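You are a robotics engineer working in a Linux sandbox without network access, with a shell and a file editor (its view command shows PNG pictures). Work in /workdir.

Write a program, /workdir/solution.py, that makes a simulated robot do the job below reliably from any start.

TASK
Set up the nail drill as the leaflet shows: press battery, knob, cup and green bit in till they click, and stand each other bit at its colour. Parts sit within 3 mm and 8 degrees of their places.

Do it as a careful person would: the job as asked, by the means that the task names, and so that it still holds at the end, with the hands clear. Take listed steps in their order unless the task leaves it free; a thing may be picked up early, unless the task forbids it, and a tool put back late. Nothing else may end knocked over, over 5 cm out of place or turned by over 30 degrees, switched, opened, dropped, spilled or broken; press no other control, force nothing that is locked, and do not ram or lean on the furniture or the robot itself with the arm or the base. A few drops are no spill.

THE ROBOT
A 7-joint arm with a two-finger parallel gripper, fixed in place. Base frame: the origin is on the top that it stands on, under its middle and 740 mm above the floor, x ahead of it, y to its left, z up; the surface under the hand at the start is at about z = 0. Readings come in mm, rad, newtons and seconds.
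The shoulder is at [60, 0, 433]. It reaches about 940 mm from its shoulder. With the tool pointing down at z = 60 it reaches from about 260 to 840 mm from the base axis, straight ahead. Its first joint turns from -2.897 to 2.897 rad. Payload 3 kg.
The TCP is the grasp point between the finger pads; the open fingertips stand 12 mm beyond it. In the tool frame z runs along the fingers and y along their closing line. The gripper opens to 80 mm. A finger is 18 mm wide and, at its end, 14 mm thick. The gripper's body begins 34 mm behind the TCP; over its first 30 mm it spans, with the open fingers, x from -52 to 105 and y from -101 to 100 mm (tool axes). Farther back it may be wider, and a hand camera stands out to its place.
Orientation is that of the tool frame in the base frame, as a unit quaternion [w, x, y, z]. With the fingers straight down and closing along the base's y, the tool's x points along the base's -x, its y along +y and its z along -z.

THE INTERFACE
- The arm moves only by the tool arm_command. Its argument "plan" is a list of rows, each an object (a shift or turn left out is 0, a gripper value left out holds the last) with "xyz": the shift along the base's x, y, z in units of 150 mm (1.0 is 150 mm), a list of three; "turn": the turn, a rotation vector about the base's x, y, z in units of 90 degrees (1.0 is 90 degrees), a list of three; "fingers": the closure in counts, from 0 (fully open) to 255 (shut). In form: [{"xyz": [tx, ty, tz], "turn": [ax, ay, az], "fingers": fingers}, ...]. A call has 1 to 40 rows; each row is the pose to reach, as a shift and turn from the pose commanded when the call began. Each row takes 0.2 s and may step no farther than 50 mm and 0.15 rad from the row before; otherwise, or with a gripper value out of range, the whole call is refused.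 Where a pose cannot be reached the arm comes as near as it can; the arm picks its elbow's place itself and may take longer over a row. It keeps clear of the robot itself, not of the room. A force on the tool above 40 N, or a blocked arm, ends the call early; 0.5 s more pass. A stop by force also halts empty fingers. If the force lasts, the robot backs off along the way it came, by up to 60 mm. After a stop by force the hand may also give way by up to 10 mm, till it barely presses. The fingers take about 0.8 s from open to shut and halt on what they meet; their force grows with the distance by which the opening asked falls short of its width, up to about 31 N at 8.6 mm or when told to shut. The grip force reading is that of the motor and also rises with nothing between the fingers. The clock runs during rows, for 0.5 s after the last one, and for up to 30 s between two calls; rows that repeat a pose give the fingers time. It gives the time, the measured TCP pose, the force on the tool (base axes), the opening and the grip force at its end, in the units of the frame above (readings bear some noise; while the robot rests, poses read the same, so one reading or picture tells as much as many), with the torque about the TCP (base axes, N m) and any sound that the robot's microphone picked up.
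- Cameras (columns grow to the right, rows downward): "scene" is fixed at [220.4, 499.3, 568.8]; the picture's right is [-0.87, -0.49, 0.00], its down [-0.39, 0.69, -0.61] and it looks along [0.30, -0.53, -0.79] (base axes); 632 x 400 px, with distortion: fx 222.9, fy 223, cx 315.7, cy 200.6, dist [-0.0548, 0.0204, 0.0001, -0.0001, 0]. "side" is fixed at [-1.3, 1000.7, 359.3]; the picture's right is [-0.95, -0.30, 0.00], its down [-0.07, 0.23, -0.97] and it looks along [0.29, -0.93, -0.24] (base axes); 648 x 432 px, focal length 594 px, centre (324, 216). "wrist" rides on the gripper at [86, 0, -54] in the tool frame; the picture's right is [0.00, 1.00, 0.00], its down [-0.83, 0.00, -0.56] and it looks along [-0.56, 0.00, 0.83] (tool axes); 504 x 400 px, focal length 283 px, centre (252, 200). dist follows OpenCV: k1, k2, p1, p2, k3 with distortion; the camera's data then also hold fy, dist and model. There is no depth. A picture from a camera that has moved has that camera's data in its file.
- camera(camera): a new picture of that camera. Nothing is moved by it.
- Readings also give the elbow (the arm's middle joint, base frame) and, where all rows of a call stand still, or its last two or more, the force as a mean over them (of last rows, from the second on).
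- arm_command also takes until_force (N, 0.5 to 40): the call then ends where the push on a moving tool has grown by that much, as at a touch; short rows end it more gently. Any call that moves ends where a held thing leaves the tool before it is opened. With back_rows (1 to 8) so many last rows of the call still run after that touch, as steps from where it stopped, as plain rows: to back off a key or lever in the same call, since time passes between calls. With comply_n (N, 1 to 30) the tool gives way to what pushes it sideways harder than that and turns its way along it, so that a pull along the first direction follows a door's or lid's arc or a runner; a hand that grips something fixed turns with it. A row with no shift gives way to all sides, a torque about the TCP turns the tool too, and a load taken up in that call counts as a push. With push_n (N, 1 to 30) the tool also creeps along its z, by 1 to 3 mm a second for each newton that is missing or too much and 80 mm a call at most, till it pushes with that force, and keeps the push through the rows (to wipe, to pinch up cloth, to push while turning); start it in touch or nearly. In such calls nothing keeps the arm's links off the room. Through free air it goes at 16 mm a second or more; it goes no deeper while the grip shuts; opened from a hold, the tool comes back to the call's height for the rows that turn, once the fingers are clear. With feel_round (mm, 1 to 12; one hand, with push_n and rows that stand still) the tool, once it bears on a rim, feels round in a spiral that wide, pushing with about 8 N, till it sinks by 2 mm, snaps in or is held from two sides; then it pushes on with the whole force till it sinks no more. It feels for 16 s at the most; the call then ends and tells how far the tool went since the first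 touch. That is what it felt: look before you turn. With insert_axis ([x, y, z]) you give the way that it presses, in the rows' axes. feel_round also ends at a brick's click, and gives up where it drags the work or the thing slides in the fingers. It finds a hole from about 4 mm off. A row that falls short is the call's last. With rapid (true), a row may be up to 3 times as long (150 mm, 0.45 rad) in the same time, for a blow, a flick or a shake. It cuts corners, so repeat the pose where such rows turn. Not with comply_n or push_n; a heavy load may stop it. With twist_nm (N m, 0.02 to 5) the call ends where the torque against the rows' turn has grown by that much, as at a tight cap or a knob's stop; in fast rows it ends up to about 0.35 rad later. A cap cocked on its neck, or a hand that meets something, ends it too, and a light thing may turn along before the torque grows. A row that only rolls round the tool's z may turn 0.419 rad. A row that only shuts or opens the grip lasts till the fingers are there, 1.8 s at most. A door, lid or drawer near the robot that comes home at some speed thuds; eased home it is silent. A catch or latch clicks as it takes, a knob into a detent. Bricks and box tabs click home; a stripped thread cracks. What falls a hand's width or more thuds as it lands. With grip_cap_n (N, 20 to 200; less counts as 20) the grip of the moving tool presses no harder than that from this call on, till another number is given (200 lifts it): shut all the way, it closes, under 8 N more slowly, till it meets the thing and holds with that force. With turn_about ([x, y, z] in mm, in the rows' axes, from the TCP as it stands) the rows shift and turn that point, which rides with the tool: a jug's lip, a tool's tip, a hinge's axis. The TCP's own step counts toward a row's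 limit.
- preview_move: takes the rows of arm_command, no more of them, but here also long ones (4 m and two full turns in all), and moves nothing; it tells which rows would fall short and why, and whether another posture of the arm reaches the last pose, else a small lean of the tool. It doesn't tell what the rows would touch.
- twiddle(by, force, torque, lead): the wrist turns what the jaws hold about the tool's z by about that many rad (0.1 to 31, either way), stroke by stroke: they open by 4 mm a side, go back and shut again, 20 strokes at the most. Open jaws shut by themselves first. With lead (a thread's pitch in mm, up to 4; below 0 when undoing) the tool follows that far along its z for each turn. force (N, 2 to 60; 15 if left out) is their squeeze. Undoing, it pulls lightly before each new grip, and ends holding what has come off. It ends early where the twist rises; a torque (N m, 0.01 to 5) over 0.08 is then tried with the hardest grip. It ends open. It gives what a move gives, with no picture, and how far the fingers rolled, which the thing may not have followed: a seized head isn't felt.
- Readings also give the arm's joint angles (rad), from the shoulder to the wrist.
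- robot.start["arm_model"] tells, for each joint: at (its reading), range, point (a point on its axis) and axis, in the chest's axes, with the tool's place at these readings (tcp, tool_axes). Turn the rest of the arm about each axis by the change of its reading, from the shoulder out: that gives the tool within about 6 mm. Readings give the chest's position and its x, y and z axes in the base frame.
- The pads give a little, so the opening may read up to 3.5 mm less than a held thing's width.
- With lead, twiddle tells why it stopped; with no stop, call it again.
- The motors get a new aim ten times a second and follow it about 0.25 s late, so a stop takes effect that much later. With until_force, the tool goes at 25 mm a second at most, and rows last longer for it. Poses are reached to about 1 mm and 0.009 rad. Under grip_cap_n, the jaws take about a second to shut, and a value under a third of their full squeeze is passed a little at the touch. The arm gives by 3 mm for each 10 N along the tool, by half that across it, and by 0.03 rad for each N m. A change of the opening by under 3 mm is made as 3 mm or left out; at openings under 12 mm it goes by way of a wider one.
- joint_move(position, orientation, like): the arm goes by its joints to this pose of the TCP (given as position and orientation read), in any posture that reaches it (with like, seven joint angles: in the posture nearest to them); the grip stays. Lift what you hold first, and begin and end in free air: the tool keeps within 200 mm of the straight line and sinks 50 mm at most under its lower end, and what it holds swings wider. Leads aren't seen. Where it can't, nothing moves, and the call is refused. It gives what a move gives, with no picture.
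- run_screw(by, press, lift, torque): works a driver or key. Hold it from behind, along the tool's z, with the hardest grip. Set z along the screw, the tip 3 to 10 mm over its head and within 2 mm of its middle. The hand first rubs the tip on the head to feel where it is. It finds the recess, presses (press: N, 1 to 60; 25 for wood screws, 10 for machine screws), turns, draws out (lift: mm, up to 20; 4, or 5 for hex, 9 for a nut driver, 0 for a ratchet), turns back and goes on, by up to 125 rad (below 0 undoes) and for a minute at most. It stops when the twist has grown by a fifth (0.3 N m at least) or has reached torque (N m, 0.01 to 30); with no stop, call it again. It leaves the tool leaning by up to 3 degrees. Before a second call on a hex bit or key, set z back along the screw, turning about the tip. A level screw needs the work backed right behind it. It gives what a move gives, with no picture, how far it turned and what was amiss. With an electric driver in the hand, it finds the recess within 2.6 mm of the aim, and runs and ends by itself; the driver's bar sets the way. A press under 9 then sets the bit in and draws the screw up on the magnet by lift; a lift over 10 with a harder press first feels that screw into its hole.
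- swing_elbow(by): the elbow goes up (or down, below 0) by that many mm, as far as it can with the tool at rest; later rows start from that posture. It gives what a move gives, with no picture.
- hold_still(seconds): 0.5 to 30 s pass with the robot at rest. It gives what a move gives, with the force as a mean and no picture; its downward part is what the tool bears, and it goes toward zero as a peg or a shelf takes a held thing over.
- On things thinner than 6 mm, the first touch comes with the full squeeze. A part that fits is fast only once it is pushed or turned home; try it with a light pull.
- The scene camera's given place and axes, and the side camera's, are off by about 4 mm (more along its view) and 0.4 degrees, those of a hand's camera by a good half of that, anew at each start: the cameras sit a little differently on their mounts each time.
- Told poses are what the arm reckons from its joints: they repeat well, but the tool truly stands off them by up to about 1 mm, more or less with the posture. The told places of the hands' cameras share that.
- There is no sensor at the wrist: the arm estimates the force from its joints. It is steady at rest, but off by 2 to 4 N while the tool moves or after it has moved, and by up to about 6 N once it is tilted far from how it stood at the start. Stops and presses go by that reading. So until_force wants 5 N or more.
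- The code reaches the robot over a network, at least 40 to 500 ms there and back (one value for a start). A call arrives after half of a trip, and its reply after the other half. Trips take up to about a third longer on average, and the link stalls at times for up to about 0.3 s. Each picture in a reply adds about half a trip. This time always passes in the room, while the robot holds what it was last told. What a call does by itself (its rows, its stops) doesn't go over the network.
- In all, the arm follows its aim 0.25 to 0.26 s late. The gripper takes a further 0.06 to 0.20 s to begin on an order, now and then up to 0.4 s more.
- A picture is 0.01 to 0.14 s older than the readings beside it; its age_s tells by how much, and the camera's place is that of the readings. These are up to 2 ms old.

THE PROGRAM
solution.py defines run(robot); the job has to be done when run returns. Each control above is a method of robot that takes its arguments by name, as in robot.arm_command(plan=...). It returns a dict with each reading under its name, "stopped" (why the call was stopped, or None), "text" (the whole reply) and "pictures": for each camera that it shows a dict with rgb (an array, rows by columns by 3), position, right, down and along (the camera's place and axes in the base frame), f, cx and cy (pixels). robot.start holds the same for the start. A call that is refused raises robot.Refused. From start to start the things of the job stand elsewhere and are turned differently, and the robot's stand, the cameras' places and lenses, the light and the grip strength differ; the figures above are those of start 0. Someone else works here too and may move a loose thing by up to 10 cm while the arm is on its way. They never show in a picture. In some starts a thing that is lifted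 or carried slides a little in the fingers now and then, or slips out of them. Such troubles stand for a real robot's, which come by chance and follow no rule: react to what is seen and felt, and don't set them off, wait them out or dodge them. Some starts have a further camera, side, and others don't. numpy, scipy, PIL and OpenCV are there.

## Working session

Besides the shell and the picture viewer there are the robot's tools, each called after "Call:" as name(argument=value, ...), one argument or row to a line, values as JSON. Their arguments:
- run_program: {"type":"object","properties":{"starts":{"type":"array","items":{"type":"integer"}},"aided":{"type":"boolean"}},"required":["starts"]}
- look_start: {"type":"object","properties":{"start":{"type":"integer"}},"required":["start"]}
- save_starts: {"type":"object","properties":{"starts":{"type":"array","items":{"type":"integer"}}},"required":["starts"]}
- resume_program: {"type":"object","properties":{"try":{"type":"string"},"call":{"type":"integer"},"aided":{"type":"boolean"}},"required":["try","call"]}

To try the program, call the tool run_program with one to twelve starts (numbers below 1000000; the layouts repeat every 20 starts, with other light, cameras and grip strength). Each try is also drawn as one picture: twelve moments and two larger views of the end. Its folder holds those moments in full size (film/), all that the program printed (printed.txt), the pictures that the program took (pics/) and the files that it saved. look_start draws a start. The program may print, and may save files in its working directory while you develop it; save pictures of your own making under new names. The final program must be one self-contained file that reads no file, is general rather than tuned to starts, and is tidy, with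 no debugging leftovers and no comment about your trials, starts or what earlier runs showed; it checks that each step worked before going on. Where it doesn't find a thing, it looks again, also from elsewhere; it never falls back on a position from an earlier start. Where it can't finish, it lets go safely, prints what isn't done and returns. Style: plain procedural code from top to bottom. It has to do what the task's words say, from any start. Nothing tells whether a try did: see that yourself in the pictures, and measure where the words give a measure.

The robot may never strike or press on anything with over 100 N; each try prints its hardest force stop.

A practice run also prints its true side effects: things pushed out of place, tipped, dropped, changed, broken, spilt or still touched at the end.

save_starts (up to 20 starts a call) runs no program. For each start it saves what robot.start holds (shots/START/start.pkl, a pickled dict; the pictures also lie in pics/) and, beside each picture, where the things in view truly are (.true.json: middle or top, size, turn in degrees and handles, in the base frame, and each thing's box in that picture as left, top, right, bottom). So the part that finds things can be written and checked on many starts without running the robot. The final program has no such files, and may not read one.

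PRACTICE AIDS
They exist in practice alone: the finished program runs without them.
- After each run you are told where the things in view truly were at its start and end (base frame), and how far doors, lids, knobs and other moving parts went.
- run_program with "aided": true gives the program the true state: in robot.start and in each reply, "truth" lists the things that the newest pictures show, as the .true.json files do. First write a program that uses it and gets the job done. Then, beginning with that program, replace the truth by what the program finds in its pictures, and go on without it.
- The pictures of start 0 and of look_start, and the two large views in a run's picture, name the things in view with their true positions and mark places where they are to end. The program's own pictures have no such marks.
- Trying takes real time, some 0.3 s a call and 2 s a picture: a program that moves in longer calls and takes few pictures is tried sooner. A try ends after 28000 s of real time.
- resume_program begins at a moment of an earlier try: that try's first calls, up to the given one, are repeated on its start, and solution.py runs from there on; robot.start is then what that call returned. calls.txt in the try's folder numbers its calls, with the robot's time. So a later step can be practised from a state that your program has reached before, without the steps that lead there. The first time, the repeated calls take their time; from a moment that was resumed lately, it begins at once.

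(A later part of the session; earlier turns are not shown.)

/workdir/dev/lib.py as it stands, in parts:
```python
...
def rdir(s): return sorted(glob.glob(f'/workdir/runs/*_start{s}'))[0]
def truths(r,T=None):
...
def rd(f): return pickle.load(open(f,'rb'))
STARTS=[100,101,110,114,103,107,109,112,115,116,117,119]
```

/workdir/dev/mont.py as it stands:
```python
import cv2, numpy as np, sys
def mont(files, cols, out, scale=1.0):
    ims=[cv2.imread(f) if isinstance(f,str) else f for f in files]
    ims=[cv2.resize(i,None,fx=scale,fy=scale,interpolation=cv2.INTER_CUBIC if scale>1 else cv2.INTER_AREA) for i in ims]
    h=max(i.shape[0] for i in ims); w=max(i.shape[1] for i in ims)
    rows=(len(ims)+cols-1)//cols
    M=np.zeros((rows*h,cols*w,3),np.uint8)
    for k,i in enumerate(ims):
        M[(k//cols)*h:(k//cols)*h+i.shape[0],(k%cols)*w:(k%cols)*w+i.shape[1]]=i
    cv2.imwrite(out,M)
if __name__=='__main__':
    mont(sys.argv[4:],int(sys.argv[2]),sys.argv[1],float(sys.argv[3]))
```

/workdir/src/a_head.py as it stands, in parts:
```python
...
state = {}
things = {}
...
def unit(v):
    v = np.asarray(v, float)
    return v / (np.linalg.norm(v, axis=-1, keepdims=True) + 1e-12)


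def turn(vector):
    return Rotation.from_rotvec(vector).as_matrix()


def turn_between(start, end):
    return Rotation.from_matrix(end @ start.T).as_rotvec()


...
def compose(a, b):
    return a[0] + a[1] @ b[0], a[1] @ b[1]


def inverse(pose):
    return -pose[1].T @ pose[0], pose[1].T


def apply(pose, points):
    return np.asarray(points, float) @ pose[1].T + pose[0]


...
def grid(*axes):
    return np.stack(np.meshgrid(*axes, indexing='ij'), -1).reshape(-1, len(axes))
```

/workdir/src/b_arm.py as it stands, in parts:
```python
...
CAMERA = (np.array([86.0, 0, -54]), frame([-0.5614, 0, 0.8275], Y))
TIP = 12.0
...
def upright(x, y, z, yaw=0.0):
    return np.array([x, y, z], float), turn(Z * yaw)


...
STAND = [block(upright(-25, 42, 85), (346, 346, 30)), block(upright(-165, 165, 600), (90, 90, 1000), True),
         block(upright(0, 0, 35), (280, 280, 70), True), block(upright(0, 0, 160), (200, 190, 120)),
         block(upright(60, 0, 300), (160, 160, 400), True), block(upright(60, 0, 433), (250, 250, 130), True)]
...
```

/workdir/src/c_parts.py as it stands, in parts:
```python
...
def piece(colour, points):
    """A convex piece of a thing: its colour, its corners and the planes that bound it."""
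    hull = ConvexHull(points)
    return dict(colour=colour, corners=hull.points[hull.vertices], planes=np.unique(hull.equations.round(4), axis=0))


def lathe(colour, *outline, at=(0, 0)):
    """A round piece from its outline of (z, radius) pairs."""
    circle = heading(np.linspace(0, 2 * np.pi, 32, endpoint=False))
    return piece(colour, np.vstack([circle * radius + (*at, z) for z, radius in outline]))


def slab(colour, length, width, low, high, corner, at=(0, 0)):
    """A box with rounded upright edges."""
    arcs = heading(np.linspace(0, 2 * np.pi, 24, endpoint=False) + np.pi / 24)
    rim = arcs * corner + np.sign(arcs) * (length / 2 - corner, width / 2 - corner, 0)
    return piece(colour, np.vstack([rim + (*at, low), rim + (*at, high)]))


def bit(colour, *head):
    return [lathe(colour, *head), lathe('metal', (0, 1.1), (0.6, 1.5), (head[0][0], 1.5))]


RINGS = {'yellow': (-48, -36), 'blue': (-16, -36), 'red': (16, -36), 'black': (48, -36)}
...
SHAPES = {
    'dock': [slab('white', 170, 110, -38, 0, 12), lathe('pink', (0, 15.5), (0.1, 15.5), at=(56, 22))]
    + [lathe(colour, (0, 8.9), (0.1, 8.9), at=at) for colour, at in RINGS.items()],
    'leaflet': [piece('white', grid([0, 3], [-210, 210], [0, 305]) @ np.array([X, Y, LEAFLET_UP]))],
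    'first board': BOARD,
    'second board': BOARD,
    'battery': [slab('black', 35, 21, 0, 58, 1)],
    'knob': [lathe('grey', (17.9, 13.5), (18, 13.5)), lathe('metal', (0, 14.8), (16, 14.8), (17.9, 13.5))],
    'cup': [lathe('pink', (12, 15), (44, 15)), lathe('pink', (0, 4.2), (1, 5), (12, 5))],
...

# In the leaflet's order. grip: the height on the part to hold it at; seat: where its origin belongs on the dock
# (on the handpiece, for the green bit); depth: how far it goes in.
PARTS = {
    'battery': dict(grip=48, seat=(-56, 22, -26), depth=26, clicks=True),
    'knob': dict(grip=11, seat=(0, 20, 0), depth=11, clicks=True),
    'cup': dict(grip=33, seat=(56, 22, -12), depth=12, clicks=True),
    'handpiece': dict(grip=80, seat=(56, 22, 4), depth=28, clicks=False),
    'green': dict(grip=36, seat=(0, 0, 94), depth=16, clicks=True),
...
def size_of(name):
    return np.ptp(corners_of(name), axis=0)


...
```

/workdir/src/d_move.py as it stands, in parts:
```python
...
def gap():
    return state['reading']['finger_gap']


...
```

```bash
cd /workdir; cat > src/e_see.py <<'EOF'


# ---------------------------------------------------------------- seeing

# Hue, its leeway, and the saturations at which the colour begins to count and counts in full.
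HUES = {'red': (358, 10, 0.3, 0.5), 'pink': (336, 14, 0.15, 0.28), 'orange': (22, 10, 0.38, 0.5),
        'yellow': (51, 12, 0.42, 0.6), 'green': (135, 30, 0.3, 0.5), 'blue': (232, 22, 0.25, 0.45),
        'wood': (40, 13, 0.12, 0.2)}


def ramp(value, none, full):
    return np.clip((value - none) / (full - none), 0, 1)


def snapshot():
    """A picture of the hand's camera, with what is needed to measure in it."""
    picture = state['robot'].camera(camera='wrist')['pictures']['wrist']
    image = np.asarray(picture['rgb'], np.float32) / 255
    axes = Rotation.from_matrix(np.array([picture['right'], picture['down'], picture['along']]).T).as_matrix()
    return dict(image=image, level=np.median(image[..., 1]), told=(np.array(picture['position'], float), axes),
                focal=picture['f'], centre=np.array([picture['cx'], picture['cy']]) - 0.5, gap=gap())


def eye_of(view):
    return compose(view['told'], state['mount'])


def project(view, points):
    local = apply(inverse(eye_of(view)), points)
    return view['focal'] * local[..., :2] / np.maximum(local[..., 2:], 1) + view['centre']


def rays(view, pixels):
    local = (np.asarray(pixels, float) - view['centre']) / view['focal']
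    return unit(np.concatenate([local, np.ones_like(local[..., :1])], -1)) @ eye_of(view)[1].T


def in_picture(view, pixels, border=3):
    return ((pixels > border) & (pixels < np.array(view['image'].shape[1::-1]) - 1 - border)).all(-1)


def sample(image, pixels):
    return cv2.remap(image, pixels.astype(np.float32), None, cv2.INTER_LINEAR, borderMode=cv2.BORDER_REPLICATE)


def likeness(colour, rgb, level):
    """How much, from 0 to 1, the pixels of an image look like a colour."""
    rgb = rgb * state['balance'] + np.float32(0.004)
    hue, saturation, value = cv2.split(cv2.cvtColor(rgb, cv2.COLOR_RGB2HSV))
    if colour in HUES:
        middle, leeway, none, full = HUES[colour]
        like = ramp(abs((hue - middle + 180) % 360 - 180), 1.3 * leeway, 0.7 * leeway) * ramp(saturation, none, full)
        return like * ramp(saturation, 0.6, 0.5) if colour == 'wood' else like * ramp(value, 0.04, 0.08)
    if colour == 'black':
        return ramp(value / level, 0.7, 0.45) * ramp(saturation, 0.55, 0.4)
    green = ramp(np.log(rgb[..., 1] ** 2 / (rgb[..., 0] * rgb[..., 2])), 0.06, 0.13)
    if colour == 'mat':
        return green * ramp(abs(hue - 150), 85, 65) * ramp(saturation, 0.4, 0.3)
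    return (1 - green) * ramp(saturation, 0.22, 0.14) * ramp(value / level, 0.3, 0.5)


def picture_likeness(view, colour):
    return likeness(colour, cv2.GaussianBlur(view['image'], (0, 0), 0.8), view['level'])


FINGER = [piece('black', grid([-9, 9], [0, 14], [-5, TIP])),
          piece('metal', np.vstack([grid([-9, 9], [9, 14], [-2, TIP]), grid([-11, 11], [17, 28], [-24])])),
          piece('metal', np.vstack([grid([-11, 11], [17, 28], [-24]), grid([-12, 12], [0, 30], [-34])]))]
PLATE = piece('black', grid([-173, 173], [-173, 173], [-15, 15]))


def solids(view, *but):
    """What may stand in a view's way: (pose, piece, margin)."""
    hand = compose(eye_of(view), inverse(CAMERA))
    found = [(compose(hand, (Y * side * view['gap'] / 2, np.diag([side, side, 1.0]))), each, 0.7)
             for side in (1, -1) for each in FINGER]
    found.append((STAND[0][:2], PLATE, 3))
    return found + [(pose, each, 1 if name in PARTS else -0.3)
                    for name, pose in things.items() if name not in but for each in SHAPES[name]]


def hidden(view, points, solids_):
    """Which points the camera cannot see because of these solids."""
    eye, blocked = eye_of(view)[0], np.zeros(len(points), bool)
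    directions = unit(points - eye)
    for pose, each, margin in solids_:
        middle = apply(pose, each['middle']) - eye
        aside = (middle @ middle) - np.maximum(directions @ middle, 0) ** 2
        near = np.flatnonzero(~blocked & (aside < (each['radius'] + 3) ** 2))
        if len(near):
            normals = each['planes'][:, :3] @ pose[1].T
            outside = normals @ (eye - pose[0]) + each['planes'][:, 3] - margin
            closing = (eye - points[near]) @ normals.T + 1e-9
            share = outside / closing
            enters = np.where(closing > 0, share, 0).max(1)
            blocked[near] = (enters < np.where(closing < 0, share, 1).min(1)) & (enters < 0.999)
    return blocked


def outline(name, pose, view, others):
    """The visible outline of a thing: for each piece its colour, points, their pixels and outward normals."""
    found = []
    for each in SHAPES[name]:
        corners = apply(pose, each['corners'])
        if (apply(inverse(eye_of(view)), corners)[:, 2] < 10).any():
            continue
        pixels = project(view, corners)
        hull = cv2.convexHull(pixels.astype(np.float32), returnPoints=False)[:, 0]
        hull = np.r_[hull, hull[0]]
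        sides = np.diff(pixels[hull], axis=0)
        along = np.r_[0, np.cumsum(np.linalg.norm(sides, axis=1))]
        marks = np.arange(0.5, along[-1], max(2, along[-1] / 160))
        points = np.stack([np.interp(marks, along, corners[hull, k]) for k in range(3)], 1)
        normals = unit(sides[np.searchsorted(along, marks) - 1, ::-1] * (1, -1))
        pixels = project(view, points)
        around = others + [(pose, other, -0.05) for other in SHAPES[name] if other is not each]
        alike = [solid for solid in around if solid[1]['colour'] == each['colour']]
        keep = in_picture(view, pixels) & (points[:, 2] > -3) & ~hidden(view, points, around)
        keep &= ~hidden(view, eye_of(view)[0] + 3000 * rays(view, pixels + 2 * normals), alike)
        if keep.any():
            found.append((each['colour'], points[keep], pixels[keep], normals[keep]))
    return found


def nearest_edges(view, colour, pixels, normals, reach):
    """How far along each normal a colour ends in the picture, and how clearly (0 to 1)."""
    steps = np.arange(-reach - 2.5, reach + 2.6, 0.5)
    line = pixels[:, None] + normals[:, None] * steps[:, None]
    rgb = sum(sample(view['image'], line + side * (normals[:, None, ::-1] * (1, -1))) for side in (-1, 0, 1)) / 3
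    change = np.linalg.norm(rgb[:, 4:] - rgb[:, :-4], axis=2)
    before, here, after = change[:, 2:-4], change[:, 3:-3], change[:, 4:-2]
    clearness = ramp(here / (rgb[:, 5:-5].mean(2) + 0.1), 0.05, 0.3) * (here >= np.maximum(before, after))
    if colour == 'metal':
        clearness *= 0.6
    else:
        like = likeness(colour, rgb, view['level'])
        clearness *= like[:, 1:-9] * (1 - 0.8 * like[:, 9:-1])
    preference = clearness * here ** 0.3 * np.exp(-0.5 * (steps[5:-5] / reach) ** 2)
    best = np.arange(len(pixels)), preference.argmax(1)
    nudge = (after[best] - before[best]) / (4 * here[best] - 2 * before[best] - 2 * after[best] + 1e-6)
    return steps[5:-5][best[1]] + 0.5 * np.clip(nudge, -0.5, 0.5), clearness[best]


def measure(name, pose, view, others, reach):
    """Compares a thing's outline with a picture.

    Gives rows of: the point (3), the pixels gained per mm that it moves (3), the pixels that are missing,
    how clear the edge is and the weight that the row deserves among its likes.
    """
    rows = [np.zeros((0, 9))]
    for colour, points, pixels, normals in outline(name, pose, view, others):
        missing, clearness = nearest_edges(view, colour, pixels, normals, reach)
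        slant = -(normals * (pixels - view['centre'])).sum(1)
        depth = apply(inverse(eye_of(view)), points)[:, 2:]
        gain = np.c_[normals * view['focal'], slant] @ eye_of(view)[1].T / depth
        rows.append(np.c_[points, gain, missing, clearness, (normals @ normals.T > 0.9).sum(1) ** -0.6])
    return np.vstack(rows)


def firmness(rows, missing, reach):
    """The weights of measured rows in a fit, with little say for those that disagree."""
    return rows[:, 7] * rows[:, 8] / (1 + (missing / (0.25 * reach)) ** 2) / (0.2 * reach) ** 2


def support(rows):
    """For each measured row, how well the picture bears the outline out."""
    return rows[:, 7] * np.exp(-0.5 * (rows[:, 6] / 1.2) ** 2)


def fit(name, pose, views, leeway, reaches=(6, 4, 2.5, 2, 2), axes=np.eye(3), pivot=None):
    """Lays a thing's shape over its outline in some views.

    leeway: how far it may shift (mm) and turn (degrees) along and about the axes. Gives the pose and its rows.
    """
    pivot = SHAPES[name][0]['middle'] if pivot is None else pivot
    stiffness = np.diag(np.r_[leeway[:3], np.radians(leeway[3:]), 0.3] ** -2.0)
    others = [solids(view, name) for view in views]
    start, change = pose, np.zeros(7)
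    for reach in reaches:
        rows = np.vstack([measure(name, pose, view, around, reach) for view, around in zip(views, others)])
        levers = np.cross(rows[:, :3] - apply(pose, pivot), rows[:, 3:6])
        slopes = np.c_[rows[:, 3:6] @ axes, levers @ axes, np.ones(len(rows))]
        wanted = rows[:, 6] + slopes[:, :6] @ change[:6]
        for ease in (3, 1.5, 1):
            weighted = slopes.T * firmness(rows, (wanted - slopes @ change) / ease, reach)
            change = np.linalg.solve(weighted @ slopes + stiffness, weighted @ wanted)
        rotation = turn(axes @ change[3:6]) @ start[1]
        pose = apply(start, pivot) + axes @ change[:3] - rotation @ pivot, rotation
    rows[:, 6] = wanted - slopes @ change
    return pose, rows
EOF
python - <<'EOF'
s=open('/workdir/src/c_parts.py').read()
s=s.replace('''    """A convex piece of a thing: its colour, its corners and the planes that bound it."""
    hull = ConvexHull(points)
    return dict(colour=colour, corners=hull.points[hull.vertices], planes=np.unique(hull.equations.round(4), axis=0))
''','''    """A convex piece of a thing: its colour, its corners, the planes that bound it and a ball that holds it."""
    hull = ConvexHull(points)
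    middle = (hull.min_bound + hull.max_bound) / 2
    return dict(colour=colour, corners=hull.points[hull.vertices], planes=np.unique(hull.equations.round(4), axis=0),
                middle=middle, radius=np.linalg.norm(hull.points - middle, axis=1).max())
''')
s=s.replace("""[lathe('grey', (17.9, 13.5), (18, 13.5)), lathe('metal', (0, 14.8), (16, 14.8), (17.9, 13.5))]""","""[lathe('grey', (16, 14.8), (18, 13.3)), lathe('metal', (0, 14.8), (16, 14.8))]""")
open('/workdir/src/c_parts.py','w').write(s)
EOF
cat >> dev/lib.py <<'EOF'
class FakeRobot:
    def camera(self,camera): return self.r
state.update(robot=FakeRobot(),mount=upright(0,0,0),balance=np.ones(3,np.float32),walls=[],held=None,heard='')
def view_of(f):
    r=rd(f); state['robot'].r=r; state['reading']=r['reading']; v=snapshot(); v['r']=r; v['name']=os.path.basename(f); return v
def quick_balance(views):
    im=np.vstack([v['image'][::4,::4].reshape(-1,3) for v in views])+1e-3; m=(im[:,1]>im[:,0]*1.04)&(im[:,1]>im[:,2])&(im[:,1]>.25)&(im[:,0]>im[:,1]*.6)
    L=np.log(im[m]); state['balance']=(np.exp(-np.median(L-L[:,1:2],0))*(0.87,1,0.93)).astype(np.float32)
def draw(v,items,zoom=3,half=None,at=None):
    im=cv2.cvtColor((np.clip(v['image']*state['balance'],0,1)**0.8*255).astype(np.uint8),cv2.COLOR_RGB2BGR)
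    if half:
        c=project(v,at if at is not None else apply(items[0][1],Z*size_of(items[0][0])[2]/2)).round().astype(int); o=c-half
        im=cv2.warpAffine(im,np.float32([[1,0,-o[0]],[0,1,-o[1]]]),(2*half,2*half))
    else: o=np.zeros(2)
    im=cv2.resize(im,None,fx=zoom,fy=zoom,interpolation=cv2.INTER_CUBIC)
    for name,pose in items:
        for colour,P,u,n in outline(name,pose,v,solids(v,name)):
            d,c=nearest_edges(v,colour,u,n,2); s=c*np.exp(-.5*(d/1.2)**2)
            for a,b in zip(u,s):
                x,y=((a-o+.5)*zoom).astype(int); cv2.rectangle(im,(x,y),(x+(zoom>2),y+(zoom>2)),(0,255,0) if b>.3 else (255,0,255),-1)
    return im
EOF
cat > dev/t2.py <<'EOF'
exec(open('/workdir/dev/lib.py').read())
ims=[]
for s in (0,2):
    d=f'/workdir/runs/008_start{s}'
    V=[view_of(f'{d}/dock{k}.pkl') for k in range(8)]; quick_balance(V); T={}
    for v in V: truths(v['r'],T)
    things.clear(); things.update({n:t['pose'] for n,t in T.items()})
    t=time.time(); p,rows=fit('dock',things['dock'],V,(5,5,2,.01,.01,3)); print(p[0],support(rows).mean(),time.time()-t)
    if s==0: ims.append(draw(V[0],[('dock',p)],2)); 
    for n in PARTS:
        if not os.path.exists(f'{d}/{n}0.pkl'): continue
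        V=[view_of(f'{d}/{n}{k}.pkl') for k in range(4)]
        for v in V: truths(v['r'],T)
        things.update({n:t['pose'] for n,t in T.items()})
        if T[n]['tilt']>10: continue
        t=time.time(); p,rows=fit(n,things[n],V,(5,5,5,5,5,5),(12,8,5,3,2,2)); print(n,p[0]-things[n][0],p[1][:,2],support(rows).mean().round(2),len(rows),round(time.time()-t,2))
        if s==0 or n=='cup': ims.append(draw(V[0],[(n,p)],*((2,100) if n in('battery','handpiece','cup') else (4,50))))
mont(ims[1:],5,'out/a.png')
EOF
rm -f out/a.png; python dev/t2.py
```

```text
[327.43 165.17  40.25] 0.6291160730660799 0.33606910705566406
battery [ 0.66  0.01 -1.24] [ 0. -0.  1.] 0.71 503 0.04
knob [-0.09 -0.6  -1.15] [0. 0. 1.] 0.46 657 0.07
handpiece [0.32 0.09 0.47] [0.01 0.   1.  ] 0.5 988 0.12
green [ 0.32  0.29 -1.75] [0. 0. 1.] 0.75 353 0.07
black [-0.51  0.01 -1.26] [-0.   -0.01  1.  ] 0.62 424 0.06
red [ 0.96  0.14 -0.71] [-0.02 -0.01  1.  ] 0.54 454 0.06
blue [ 2.16 -0.09 -1.59] [-0.03  0.01  1.  ] 0.73 387 0.06
yellow [-0.39  1.34 -1.79] [ 0.03 -0.05  1.  ] 0.69 432 0.06
[311.94 193.8   39.21] 0.7276235501938964 0.26659202575683594
battery [-0.52 -0.74 -1.07] [-0.    0.01  1.  ] 0.59 520 0.04
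knob [-0.6  -0.81 -0.47] [-0.01 -0.    1.  ] 0.4 637 0.07
cup [-1.4  -0.7  -1.47] [-0.04  0.03  1.  ] 0.28 460 0.06
handpiece [-0.74 -0.88  1.57] [ 0.02 -0.    1.  ] 0.41 1047 0.12
green [-0.93 -0.97 -1.04] [0.01 0.01 1.  ] 0.67 464 0.06
red [ 0.92  0.78 -1.24] [-0.06 -0.05  1.  ] 0.75 517 0.08
blue [ 1.08  0.05 -1.68] [-0.07 -0.01  1.  ] 0.76 448 0.06
```

View /workdir/out/a.png

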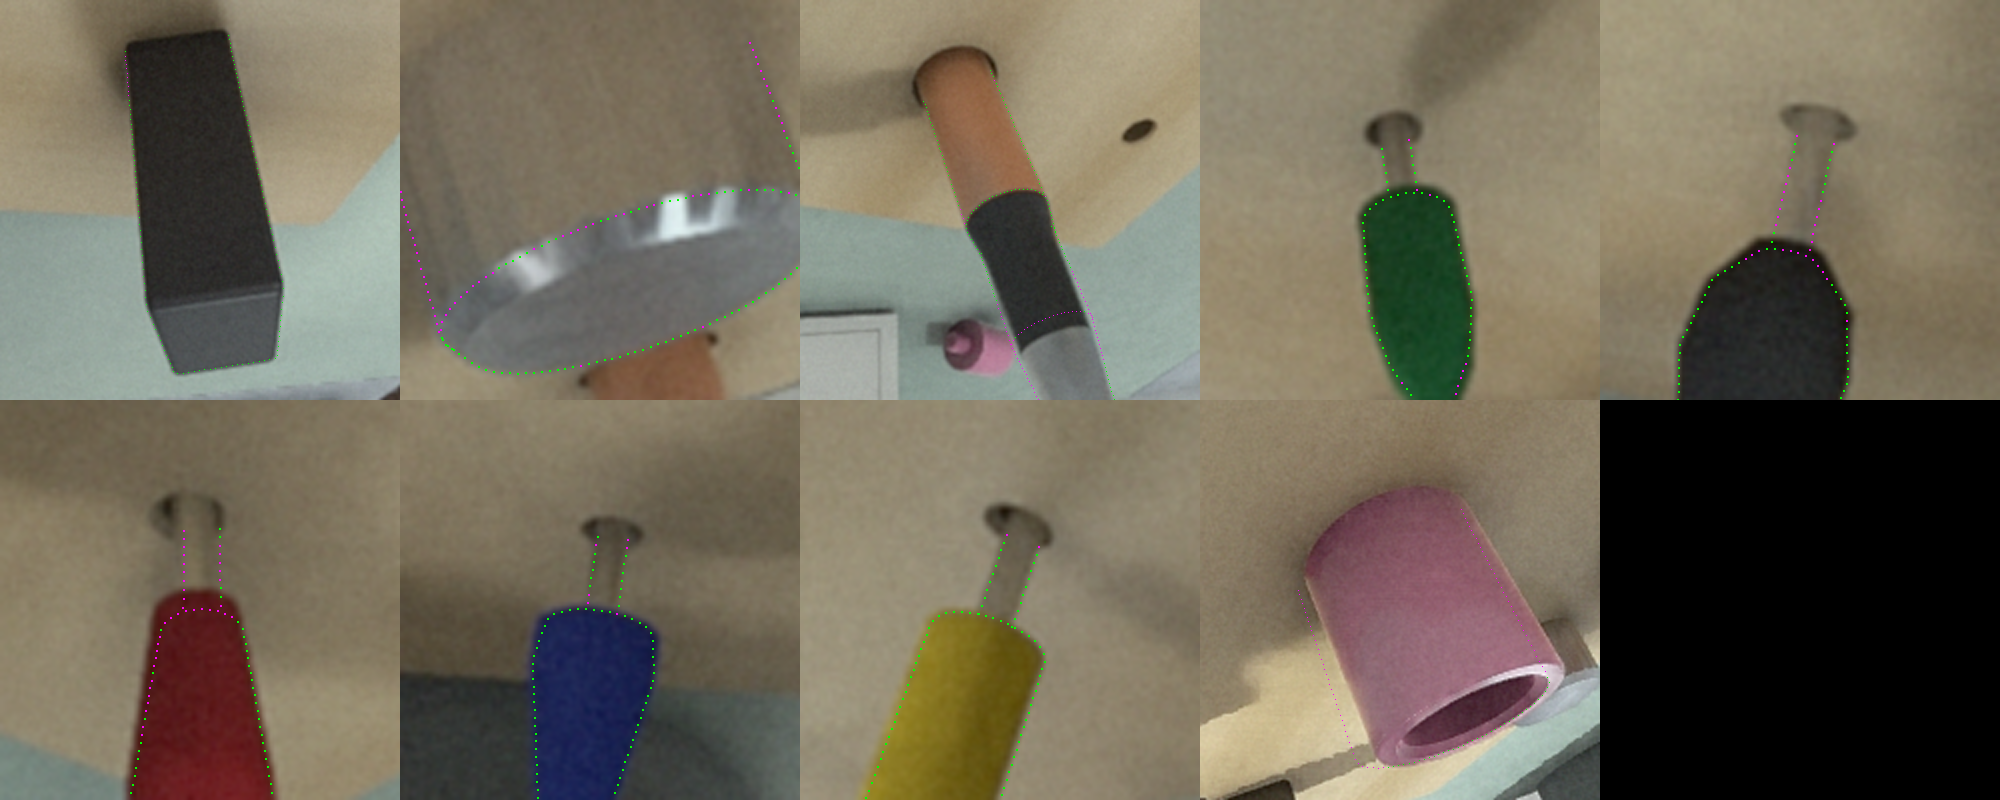

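```bash
cd /workdir; cat >> src/e_see.py <<'EOF'


def calibrate(views):
    """Finds how the camera truly sits on the hand, and the dock's pose with it, from views of the dock."""
    stiffness = np.diag(np.array([2, 2, 3, 0.006, 0.006, 0.006, 20, 20, 0.5, 0.2]) ** -2.0)
    start, change = things['dock'], np.zeros(10)
    for reach in (9, 7, 5, 3, 2, 2):
        rows, slopes = [], []
        for view in views:
            own = measure('dock', things['dock'], view, solids(view, 'dock'), reach)
            own = own[own[:, 2] > things['dock'][0][2] - 1]
            (eye, axes), points, gain = eye_of(view), own[:, :3], own[:, 3:6]
            rows.append(own)
            slopes.append(np.c_[-gain @ axes, np.cross(eye - points, gain) @ axes,
                                gain, np.cross(points - things['dock'][0], gain)[:, 2]])
        rows, slopes = np.vstack(rows), np.vstack(slopes)
        wanted = rows[:, 6] + slopes @ change
        for ease in (3, 1.5, 1):
            weighted = slopes.T * firmness(rows, (wanted - slopes @ change) / ease, reach) / 4
            change = np.linalg.solve(weighted @ slopes + stiffness, weighted @ wanted)
        state['mount'] = change[:3], turn(change[3:6])
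        things['dock'] = start[0] + change[6:9], turn(Z * change[9]) @ start[1]
EOF
sed -i 's/clearness \*= like\[:, 1:-9\] \* (1 - 0.8 \* like\[:, 9:-1\])/clearness *= np.maximum(like[:, 5:-9], 0.8 * like[:, :-14]) * (1 - 0.8 * like[:, 13:-1])/; s/steps = np.arange(-reach - 2.5, reach + 2.6, 0.5)/steps = np.arange(-reach - 4.5, reach + 2.6, 0.5)/; s/before, here, after = change\[:, 2:-4\], change\[:, 3:-3\], change\[:, 4:-2\]/before, here, after = change[:, 6:-4], change[:, 7:-3], change[:, 8:-2]/; s/rgb\[:, 5:-5\]/rgb[:, 9:-5]/; s/steps\[5:-5\]/steps[9:-5]/g' src/e_see.py
cat > dev/t3.py <<'EOF'
exec(open('/workdir/dev/lib.py').read())
for d,names in [(f'/workdir/runs/006_start{s}',[f'd{k:02d}' for k in r]) for s in (0,4,8) for r in (range(6),range(6,12),range(26))]+[(rdir(s),[f'dock{k}' for k in range(6)]) for s in STARTS]:
    V=[view_of(f'{d}/{n}.pkl') for n in names]; quick_balance(V); T={}
    for v in V: truths(v['r'],T)
    things.clear(); things.update({n:t['pose'] for n,t in T.items()}); state['mount']=upright(0,0,0)
    calibrate(V); m=state['mount']; p=things['dock']
    off=[fit('dock',p,[v],(3,3,.01,.01,.01,1),(3,2,2)) for v in V]
    print(d[-8:],len(V),m[0],turn_between(np.eye(3),m[1])*100,p[0]-T['dock']['pose'][0],'std',np.std([o[0][0] for o in off],0)[:2],np.mean([support(o[1]).mean() for o in off]).round(2))
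EOF
python dev/t3.py
```

```text
6_start0 6 [0.42 0.83 2.21] [ 0.22 -0.23 -0.19] [ 0.51 -0.24 -0.22] std [0.09 0.14] 0.9
6_start0 6 [1.02 0.64 2.58] [ 0.21 -0.54  0.2 ] [ 0.49 -0.24 -0.47] std [0.12 0.08] 0.89
6_start0 26 [0.56 0.7  2.42] [ 0.2  -0.32  0.02] [ 0.45 -0.22 -0.36] std [0.13 0.1 ] 0.91
6_start4 6 [ 0.6  -0.81 -0.61] [-0.15  0.31  0.1 ] [-0.02 -0.75  0.54] std [0.33 0.13] 0.93
6_start4 6 [ 0.77 -1.97 -0.01] [-0.67  0.1  -0.25] [-0.06 -0.68 -0.31] std [0.6  0.22] 0.92
6_start4 26 [ 0.92 -1.41 -0.33] [-0.42  0.06 -0.24] [ 0.05 -0.63  0.17] std [0.43 0.2 ] 0.93
6_start8 6 [0.97 1.63 2.99] [ 0.13 -0.12  0.26] [ 0.34 -0.05 -0.61] std [0.13 0.08] 0.93
6_start8 6 [0.61 1.89 2.77] [0.28 0.07 0.08] [ 0.31 -0.25 -0.46] std [0.1  0.12] 0.93
6_start8 26 [0.8  1.65 2.85] [ 0.16 -0.08  0.3 ] [ 0.27 -0.17 -0.5 ] std [0.1  0.15] 0.94
start100 6 [-0.24  1.13 -0.67] [-0.37  0.47  0.12] [ 0.6   0.07 -0.38] std [0.12 0.13] 0.86
start101 6 [-1.06 -2.43 -2.1 ] [ 0.15 -0.31  0.37] [-0.59 -0.27 -0.77] std [0.08 0.09] 0.86
start110 6 [-0.75 -0.21  1.46] [-0.3  -0.27  0.37] [-0.32 -0.29 -0.23] std [0.09 0.04] 0.83
start114 6 [-1.49 -1.38  1.15] [ 0.17 -0.03  0.32] [-0.34 -0.33 -0.65] std [0.07 0.12] 0.88
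start103 6 [1.23 1.71 5.01] [ 0.2  -0.19 -0.13] [-0.04  0.41 -0.38] std [0.07 0.1 ] 0.86
start107 6 [-2.16 -0.71 -0.16] [ 0.07  0.25 -0.49] [-0.61  0.1  -0.7 ] std [0.16 0.08] 0.89
start109 6 [ 2.66 -0.75 -1.89] [ 0.31 -0.15  0.02] [-0.18 -0.43 -0.46] std [0.18 0.15] 0.91
start112 6 [-0.66  0.81 -3.88] [ 0.08  0.05 -0.22] [-0.4  -0.35  0.45] std [0.13 0.23] 0.83
start115 6 [-3.31  1.03  0.11] [ 0.14  0.19 -1.24] [ 0.07 -1.1  -0.68] std [0.21 0.45] 0.58
start116 6 [-0.22 -0.54  2.74] [ 0.26  0.47 -0.24] [ 0.08  0.14 -0.93] std [0.05 0.09] 0.92
start117 6 [-0.47  1.11 -8.48] [0.36 0.04 0.34] [ 0.63  0.77 -0.62] std [0.14 0.18] 0.8
start119 6 [ 2.5  -0.19 -3.85] [-0.18 -0.11 -0.01] [-0.27  0.29 -0.33] std [0.07 0.07] 0.88
```

```bash
cd /workdir; sed -i 's/np.array(\[2, 2, 3, 0.006, 0.006, 0.006, 20, 20, 0.5, 0.2\])/np.array([2, 2, 4, 0.004, 0.004, 0.004, 20, 20, 0.5, 0.2])/' src/e_see.py
cat > dev/t4.py <<'EOF'
exec(open('/workdir/dev/lib.py').read())
from scipy.optimize import least_squares
sets={}
for d,nd,npart in [('/workdir/runs/008_start0',8,4),('/workdir/runs/008_start2',8,4)]+[(rdir(s),6,2) for s in STARTS if s!=115]:
    V=[view_of(f'{d}/dock{k}.pkl') for k in range(nd)]; quick_balance(V); T={}
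    for v in V: truths(v['r'],T)
    things.clear(); things.update({n:t['pose'] for n,t in T.items()}); state['mount']=upright(0,0,0); calibrate(V)
    sets.setdefault('dock',[]).append((V[:3],dict(things),state['mount'],state['balance']))
    for n in PARTS:
        if not os.path.exists(f'{d}/{n}{npart-1}.pkl'): continue
        V=[view_of(f'{d}/{n}{k}.pkl') for k in range(npart)]; t0=truths(V[0]['r']).get(n)
        for v in V: truths(v['r'],T)
        if t0 is None or T[n]['tilt']>10 or t0['centre']!=T[n]['centre']: continue
        sets.setdefault(n,[]).append((V,{k:t['pose'] for k,t in T.items()},state['mount'],state['balance']))
def B(c): return lambda p:[lathe(c,*p[:-1].reshape(-1,2)),lathe('metal',(0,p[-1]-.4),(.6,p[-1]),(p[0],p[-1]))]
M={'green':(B('green'),[26,4.5,37,5,43,3.8,49,1,1.5]),'black':(B('black'),[26,2.5,29.5,5.3,35,6.5,40.5,5.3,44,2.5,1.5]),'red':(B('red'),[26,3.3,43,5.2,47,3,1.5]),
 'blue':(B('blue'),[26,5.2,30,5.8,48,2.5,1.5]),'yellow':(B('yellow'),[26,5,46,5,1.5]),
 'handpiece':(lambda p:[lathe('orange',(0,9),(1,p[0]),(p[1],p[0])),lathe('black',(p[1],p[0]),(p[2],p[3])),lathe('black',(p[2],p[3]),(p[4],p[5])),lathe('metal',(p[4],p[5]),(p[6],p[7]))],[10,60,68,8.8,93,8.3,110,6.5]),
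 'cup':(lambda p:[lathe('pink',(p[0],p[1]),(p[2],p[1])),lathe('pink',(0,4.2),(1,5),(12,5))],[12,15,44]),
 'knob':(lambda p:[lathe('grey',(p[0],p[1]),(p[2],p[3])),lathe('metal',(0,p[1]),(p[0],p[1]))],[16,14.8,18,13.3]),
 'battery':(lambda p:[slab('black',p[0],p[1],0,p[2],1)],[35,21,58]),
 'dock':(lambda p:[slab('white',p[0],p[1],-38,p[2],p[3]),lathe('pink',(0,p[4]),(.1,p[4]),at=p[5:7])]+[lathe(c,(0,p[7]),(.1,p[7]),at=(a[0]*p[8]/48,-p[9])) for c,a in RINGS.items()],[170,110,0,12,15.5,56,22,8.9,48,36])}
def sd(poly,u):
    h=cv2.convexHull(poly.astype(np.float32),returnPoints=False)[:,0]; a=poly[h]; e=np.roll(a,-1,0)-a; n=unit(e[:,::-1]*(1,-1))
    return (u@n.T-(a*n).sum(1)).max(1)
for name,(mk,p0) in M.items():
    p=np.array(p0,float)
    for it in range(3):
        SHAPES[name]=mk(p); data=[]; sup=[]
        for V,th,state['mount'],state['balance'] in sets[name]:
            things.clear(); things.update(th)
            pose,rows=fit(name,th[name],V,(3,3,.15,3,3,3) if name not in('dock',) else (3,3,.15,.01,.01,1),(8,5,3,2,2)); sup.append(support(rows).mean())
            for v in V:
                full=SHAPES[name]
                for colour,P,u,n in outline(name,pose,v,solids(v,name)):
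                    k=int(np.argmin([abs(sd(project(v,apply(pose,e['corners'])),u)).mean() for e in full]))
                    dd,c=nearest_edges(v,colour,u,n,4 if it<2 else 2); ok=c>.25
                    if ok.any(): data.append((k,compose(inverse(eye_of(v)),pose),v,(u+n*dd[:,None])[ok],c[ok]*(1 if len(V)!=2 else .4)))
        def f(x):
            S=mk(x); out=[(x-p0)*.7]
            for k,rel,v,u,c in data:
                L=apply(rel,S[k]['corners']); out.append(sd(v['focal']*L[:,:2]/L[:,2:]+v['centre'],u)*c)
            return np.concatenate(out)
        p=least_squares(f,p,loss='cauchy',f_scale=.5,diff_step=1e-3,max_nfev=12).x
    print(name,p,'support',np.array(sup))
EOF
python dev/t4.py
```

```text
green [26.03  4.92 38.03  4.92 43.88  3.75 48.9   1.2   1.56] support [0.87 0.81 0.95 0.95 0.92 0.93 0.97 0.97 0.94 0.92 0.95 0.95 0.91]
black [26.17  2.82 30.09  5.65 35.11  6.37 41.05  5.05 44.04  1.98  1.6 ] support [0.82 0.89 0.9  0.9  0.93 0.94 0.74]
red [26.03  3.46 43.49  5.27 47.05  2.87  1.55] support [0.78 0.73 0.95 0.91 0.94 0.93 0.95 0.9  0.9  0.9  0.95 0.9  0.71]
blue [26.06  5.93 30.1   6.03 48.21  2.54  1.6 ] support [0.85 0.88 0.98 0.98 0.95 0.97 0.85]
yellow [26.11  4.96 45.45  4.85  1.57] support [0.82 0.91 0.93 0.8  0.86 0.95 0.94 0.86 0.8  0.93 0.82 0.9 ]
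handpiece [  9.93  61.35  68.05   8.36  93.21   7.38 109.26   5.77] support [0.69 0.69 0.63 0.67 0.55 0.62 0.69 0.61 0.65 0.59 0.63 0.59 0.65]
cup [12.68 14.69 43.68] support [0.3  0.44 0.43 0.44 0.46 0.48 0.36]
knob [15.95 14.58 18.06 12.99] support [0.46 0.53 0.54 0.52 0.47 0.5  0.53 0.57 0.59 0.48 0.55 0.57 0.52]
battery [34.3  20.48 56.82] support [0.65 0.71 0.59 0.71 0.71 0.69 0.67 0.73 0.71 0.73 0.77 0.71 0.71]
dock [170.18 110.19  -0.34  12.51  15.47  56.08  22.07   8.82  48.08  36.05] support [0.94 0.94 0.88 0.89 0.85 0.88 0.9  0.88 0.93 0.87 0.95 0.84 0.87]
```

```bash
cd /workdir; python - <<'EOF'
s=open('/workdir/src/c_parts.py').read()
a=s.index("    'battery': [slab"); b=s.index("# In the leaflet's order")
s=s[:a]+"""    'battery': [slab('black', 34.6, 20.6, 0.3, 57.4, 1)],
    'knob': [lathe('grey', (16, 14.7), (18, 13)), lathe('metal', (0, 14.7), (16, 14.7))],
    'cup': [lathe('pink', (12.3, 14.8), (43.8, 14.8)), lathe('pink', (0, 4.2), (1, 5), (12.3, 5))],
    'handpiece': [lathe('orange', (0, 9), (1, 10), (61.4, 10)), lathe('black', (61.4, 10), (68, 8.5)),
                  lathe('black', (68, 8.5), (93.3, 7.5)), lathe('metal', (93.3, 7.5), (109.7, 5.8))],
    'green': bit('green', (26, 4.9), (38, 4.9), (44, 3.7), (49, 1.2)),
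    'black': bit('black', (26, 2.7), (30, 5.6), (35, 6.4), (41, 5.1), (44, 2)),
    'red': bit('red', (26, 3.45), (43.5, 5.2), (47, 2.9)),
    'blue': bit('blue', (26, 6), (30, 6), (48, 2.5)),
    'yellow': bit('yellow', (26, 4.95), (45.6, 4.95))}

"""+s[b:]
s=s.replace("(0, 1.1), (0.6, 1.5), (head[0][0], 1.5)","(0, 1.1), (0.6, 1.55), (26, 1.55)").replace("slab('white', 170, 110, -38, 0, 12)","slab('white', 170, 110, -38, -0.2, 12.5)").replace("(0, 8.9), (0.1, 8.9)","(0, 8.85), (0.1, 8.85)")
open('/workdir/src/c_parts.py','w').write(s)
EOF
cat > dev/t2.py <<'EOF'
exec(open('/workdir/dev/lib.py').read())
ims=[]
for s in (101,116,119):
    d=rdir(s)
    V=[view_of(f'{d}/dock{k}.pkl') for k in range(6)]; quick_balance(V); T={}
    for v in V: truths(v['r'],T)
    things.clear(); things.update({n:t['pose'] for n,t in T.items()}); state['mount']=upright(0,0,0); calibrate(V)
    for n in ['battery','knob','cup','handpiece']:
        V=[view_of(f'{d}/{n}{k}.pkl') for k in range(2)]
        for v in V: truths(v['r'],T)
        things.update({n:t['pose'] for n,t in T.items()})
        t=time.time(); p,rows=fit(n,things[n],V,(5,5,5,5,5,5),(12,8,5,3,2,2)); print(n,p[0]-things[n][0],p[1][:,2],support(rows).mean().round(2),len(rows),round(time.time()-t,2))
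        ims.append(draw(V[0],[(n,p)],*((3,70) if n in('battery','handpiece') else (4,52))))
mont(ims,4,'out/a.png')
EOF
rm -f out/a.png; python dev/t2.py
```

```text
battery [ 0.11 -0.78 -0.91] [0. 0. 1.] 0.75 238 0.03
knob [-0.15 -0.51 -0.33] [-0.02 -0.    1.  ] 0.53 297 0.03
cup [-0.02 -0.4  -0.9 ] [-0.01 -0.    1.  ] 0.65 144 0.04
handpiece [ 0.16  0.3  -0.27] [-0. -0.  1.] 0.67 264 0.09
battery [ 1.37  0.44 -0.82] [-0.01  0.    1.  ] 0.76 225 0.03
knob [ 1.57 -0.18 -1.2 ] [-0.02  0.01  1.  ] 0.62 277 0.05
cup [ 0.34 -0.59 -0.75] [0.01 0.02 1.  ] 0.53 203 0.04
handpiece [ 1.07  0.08 -0.62] [-0. -0.  1.] 0.64 317 0.09
battery [-0.07  0.93 -0.53] [ 0.   -0.01  1.  ] 0.72 257 0.03
knob [-0.91  0.96 -1.66] [ 0.   -0.01  1.  ] 0.58 261 0.05
cup [-1.36  0.71 -0.51] [ 0.03 -0.01  1.  ] 0.38 198 0.04
handpiece [-0.44  0.51  0.03] [ 0. -0.  1.] 0.65 288 0.09
```

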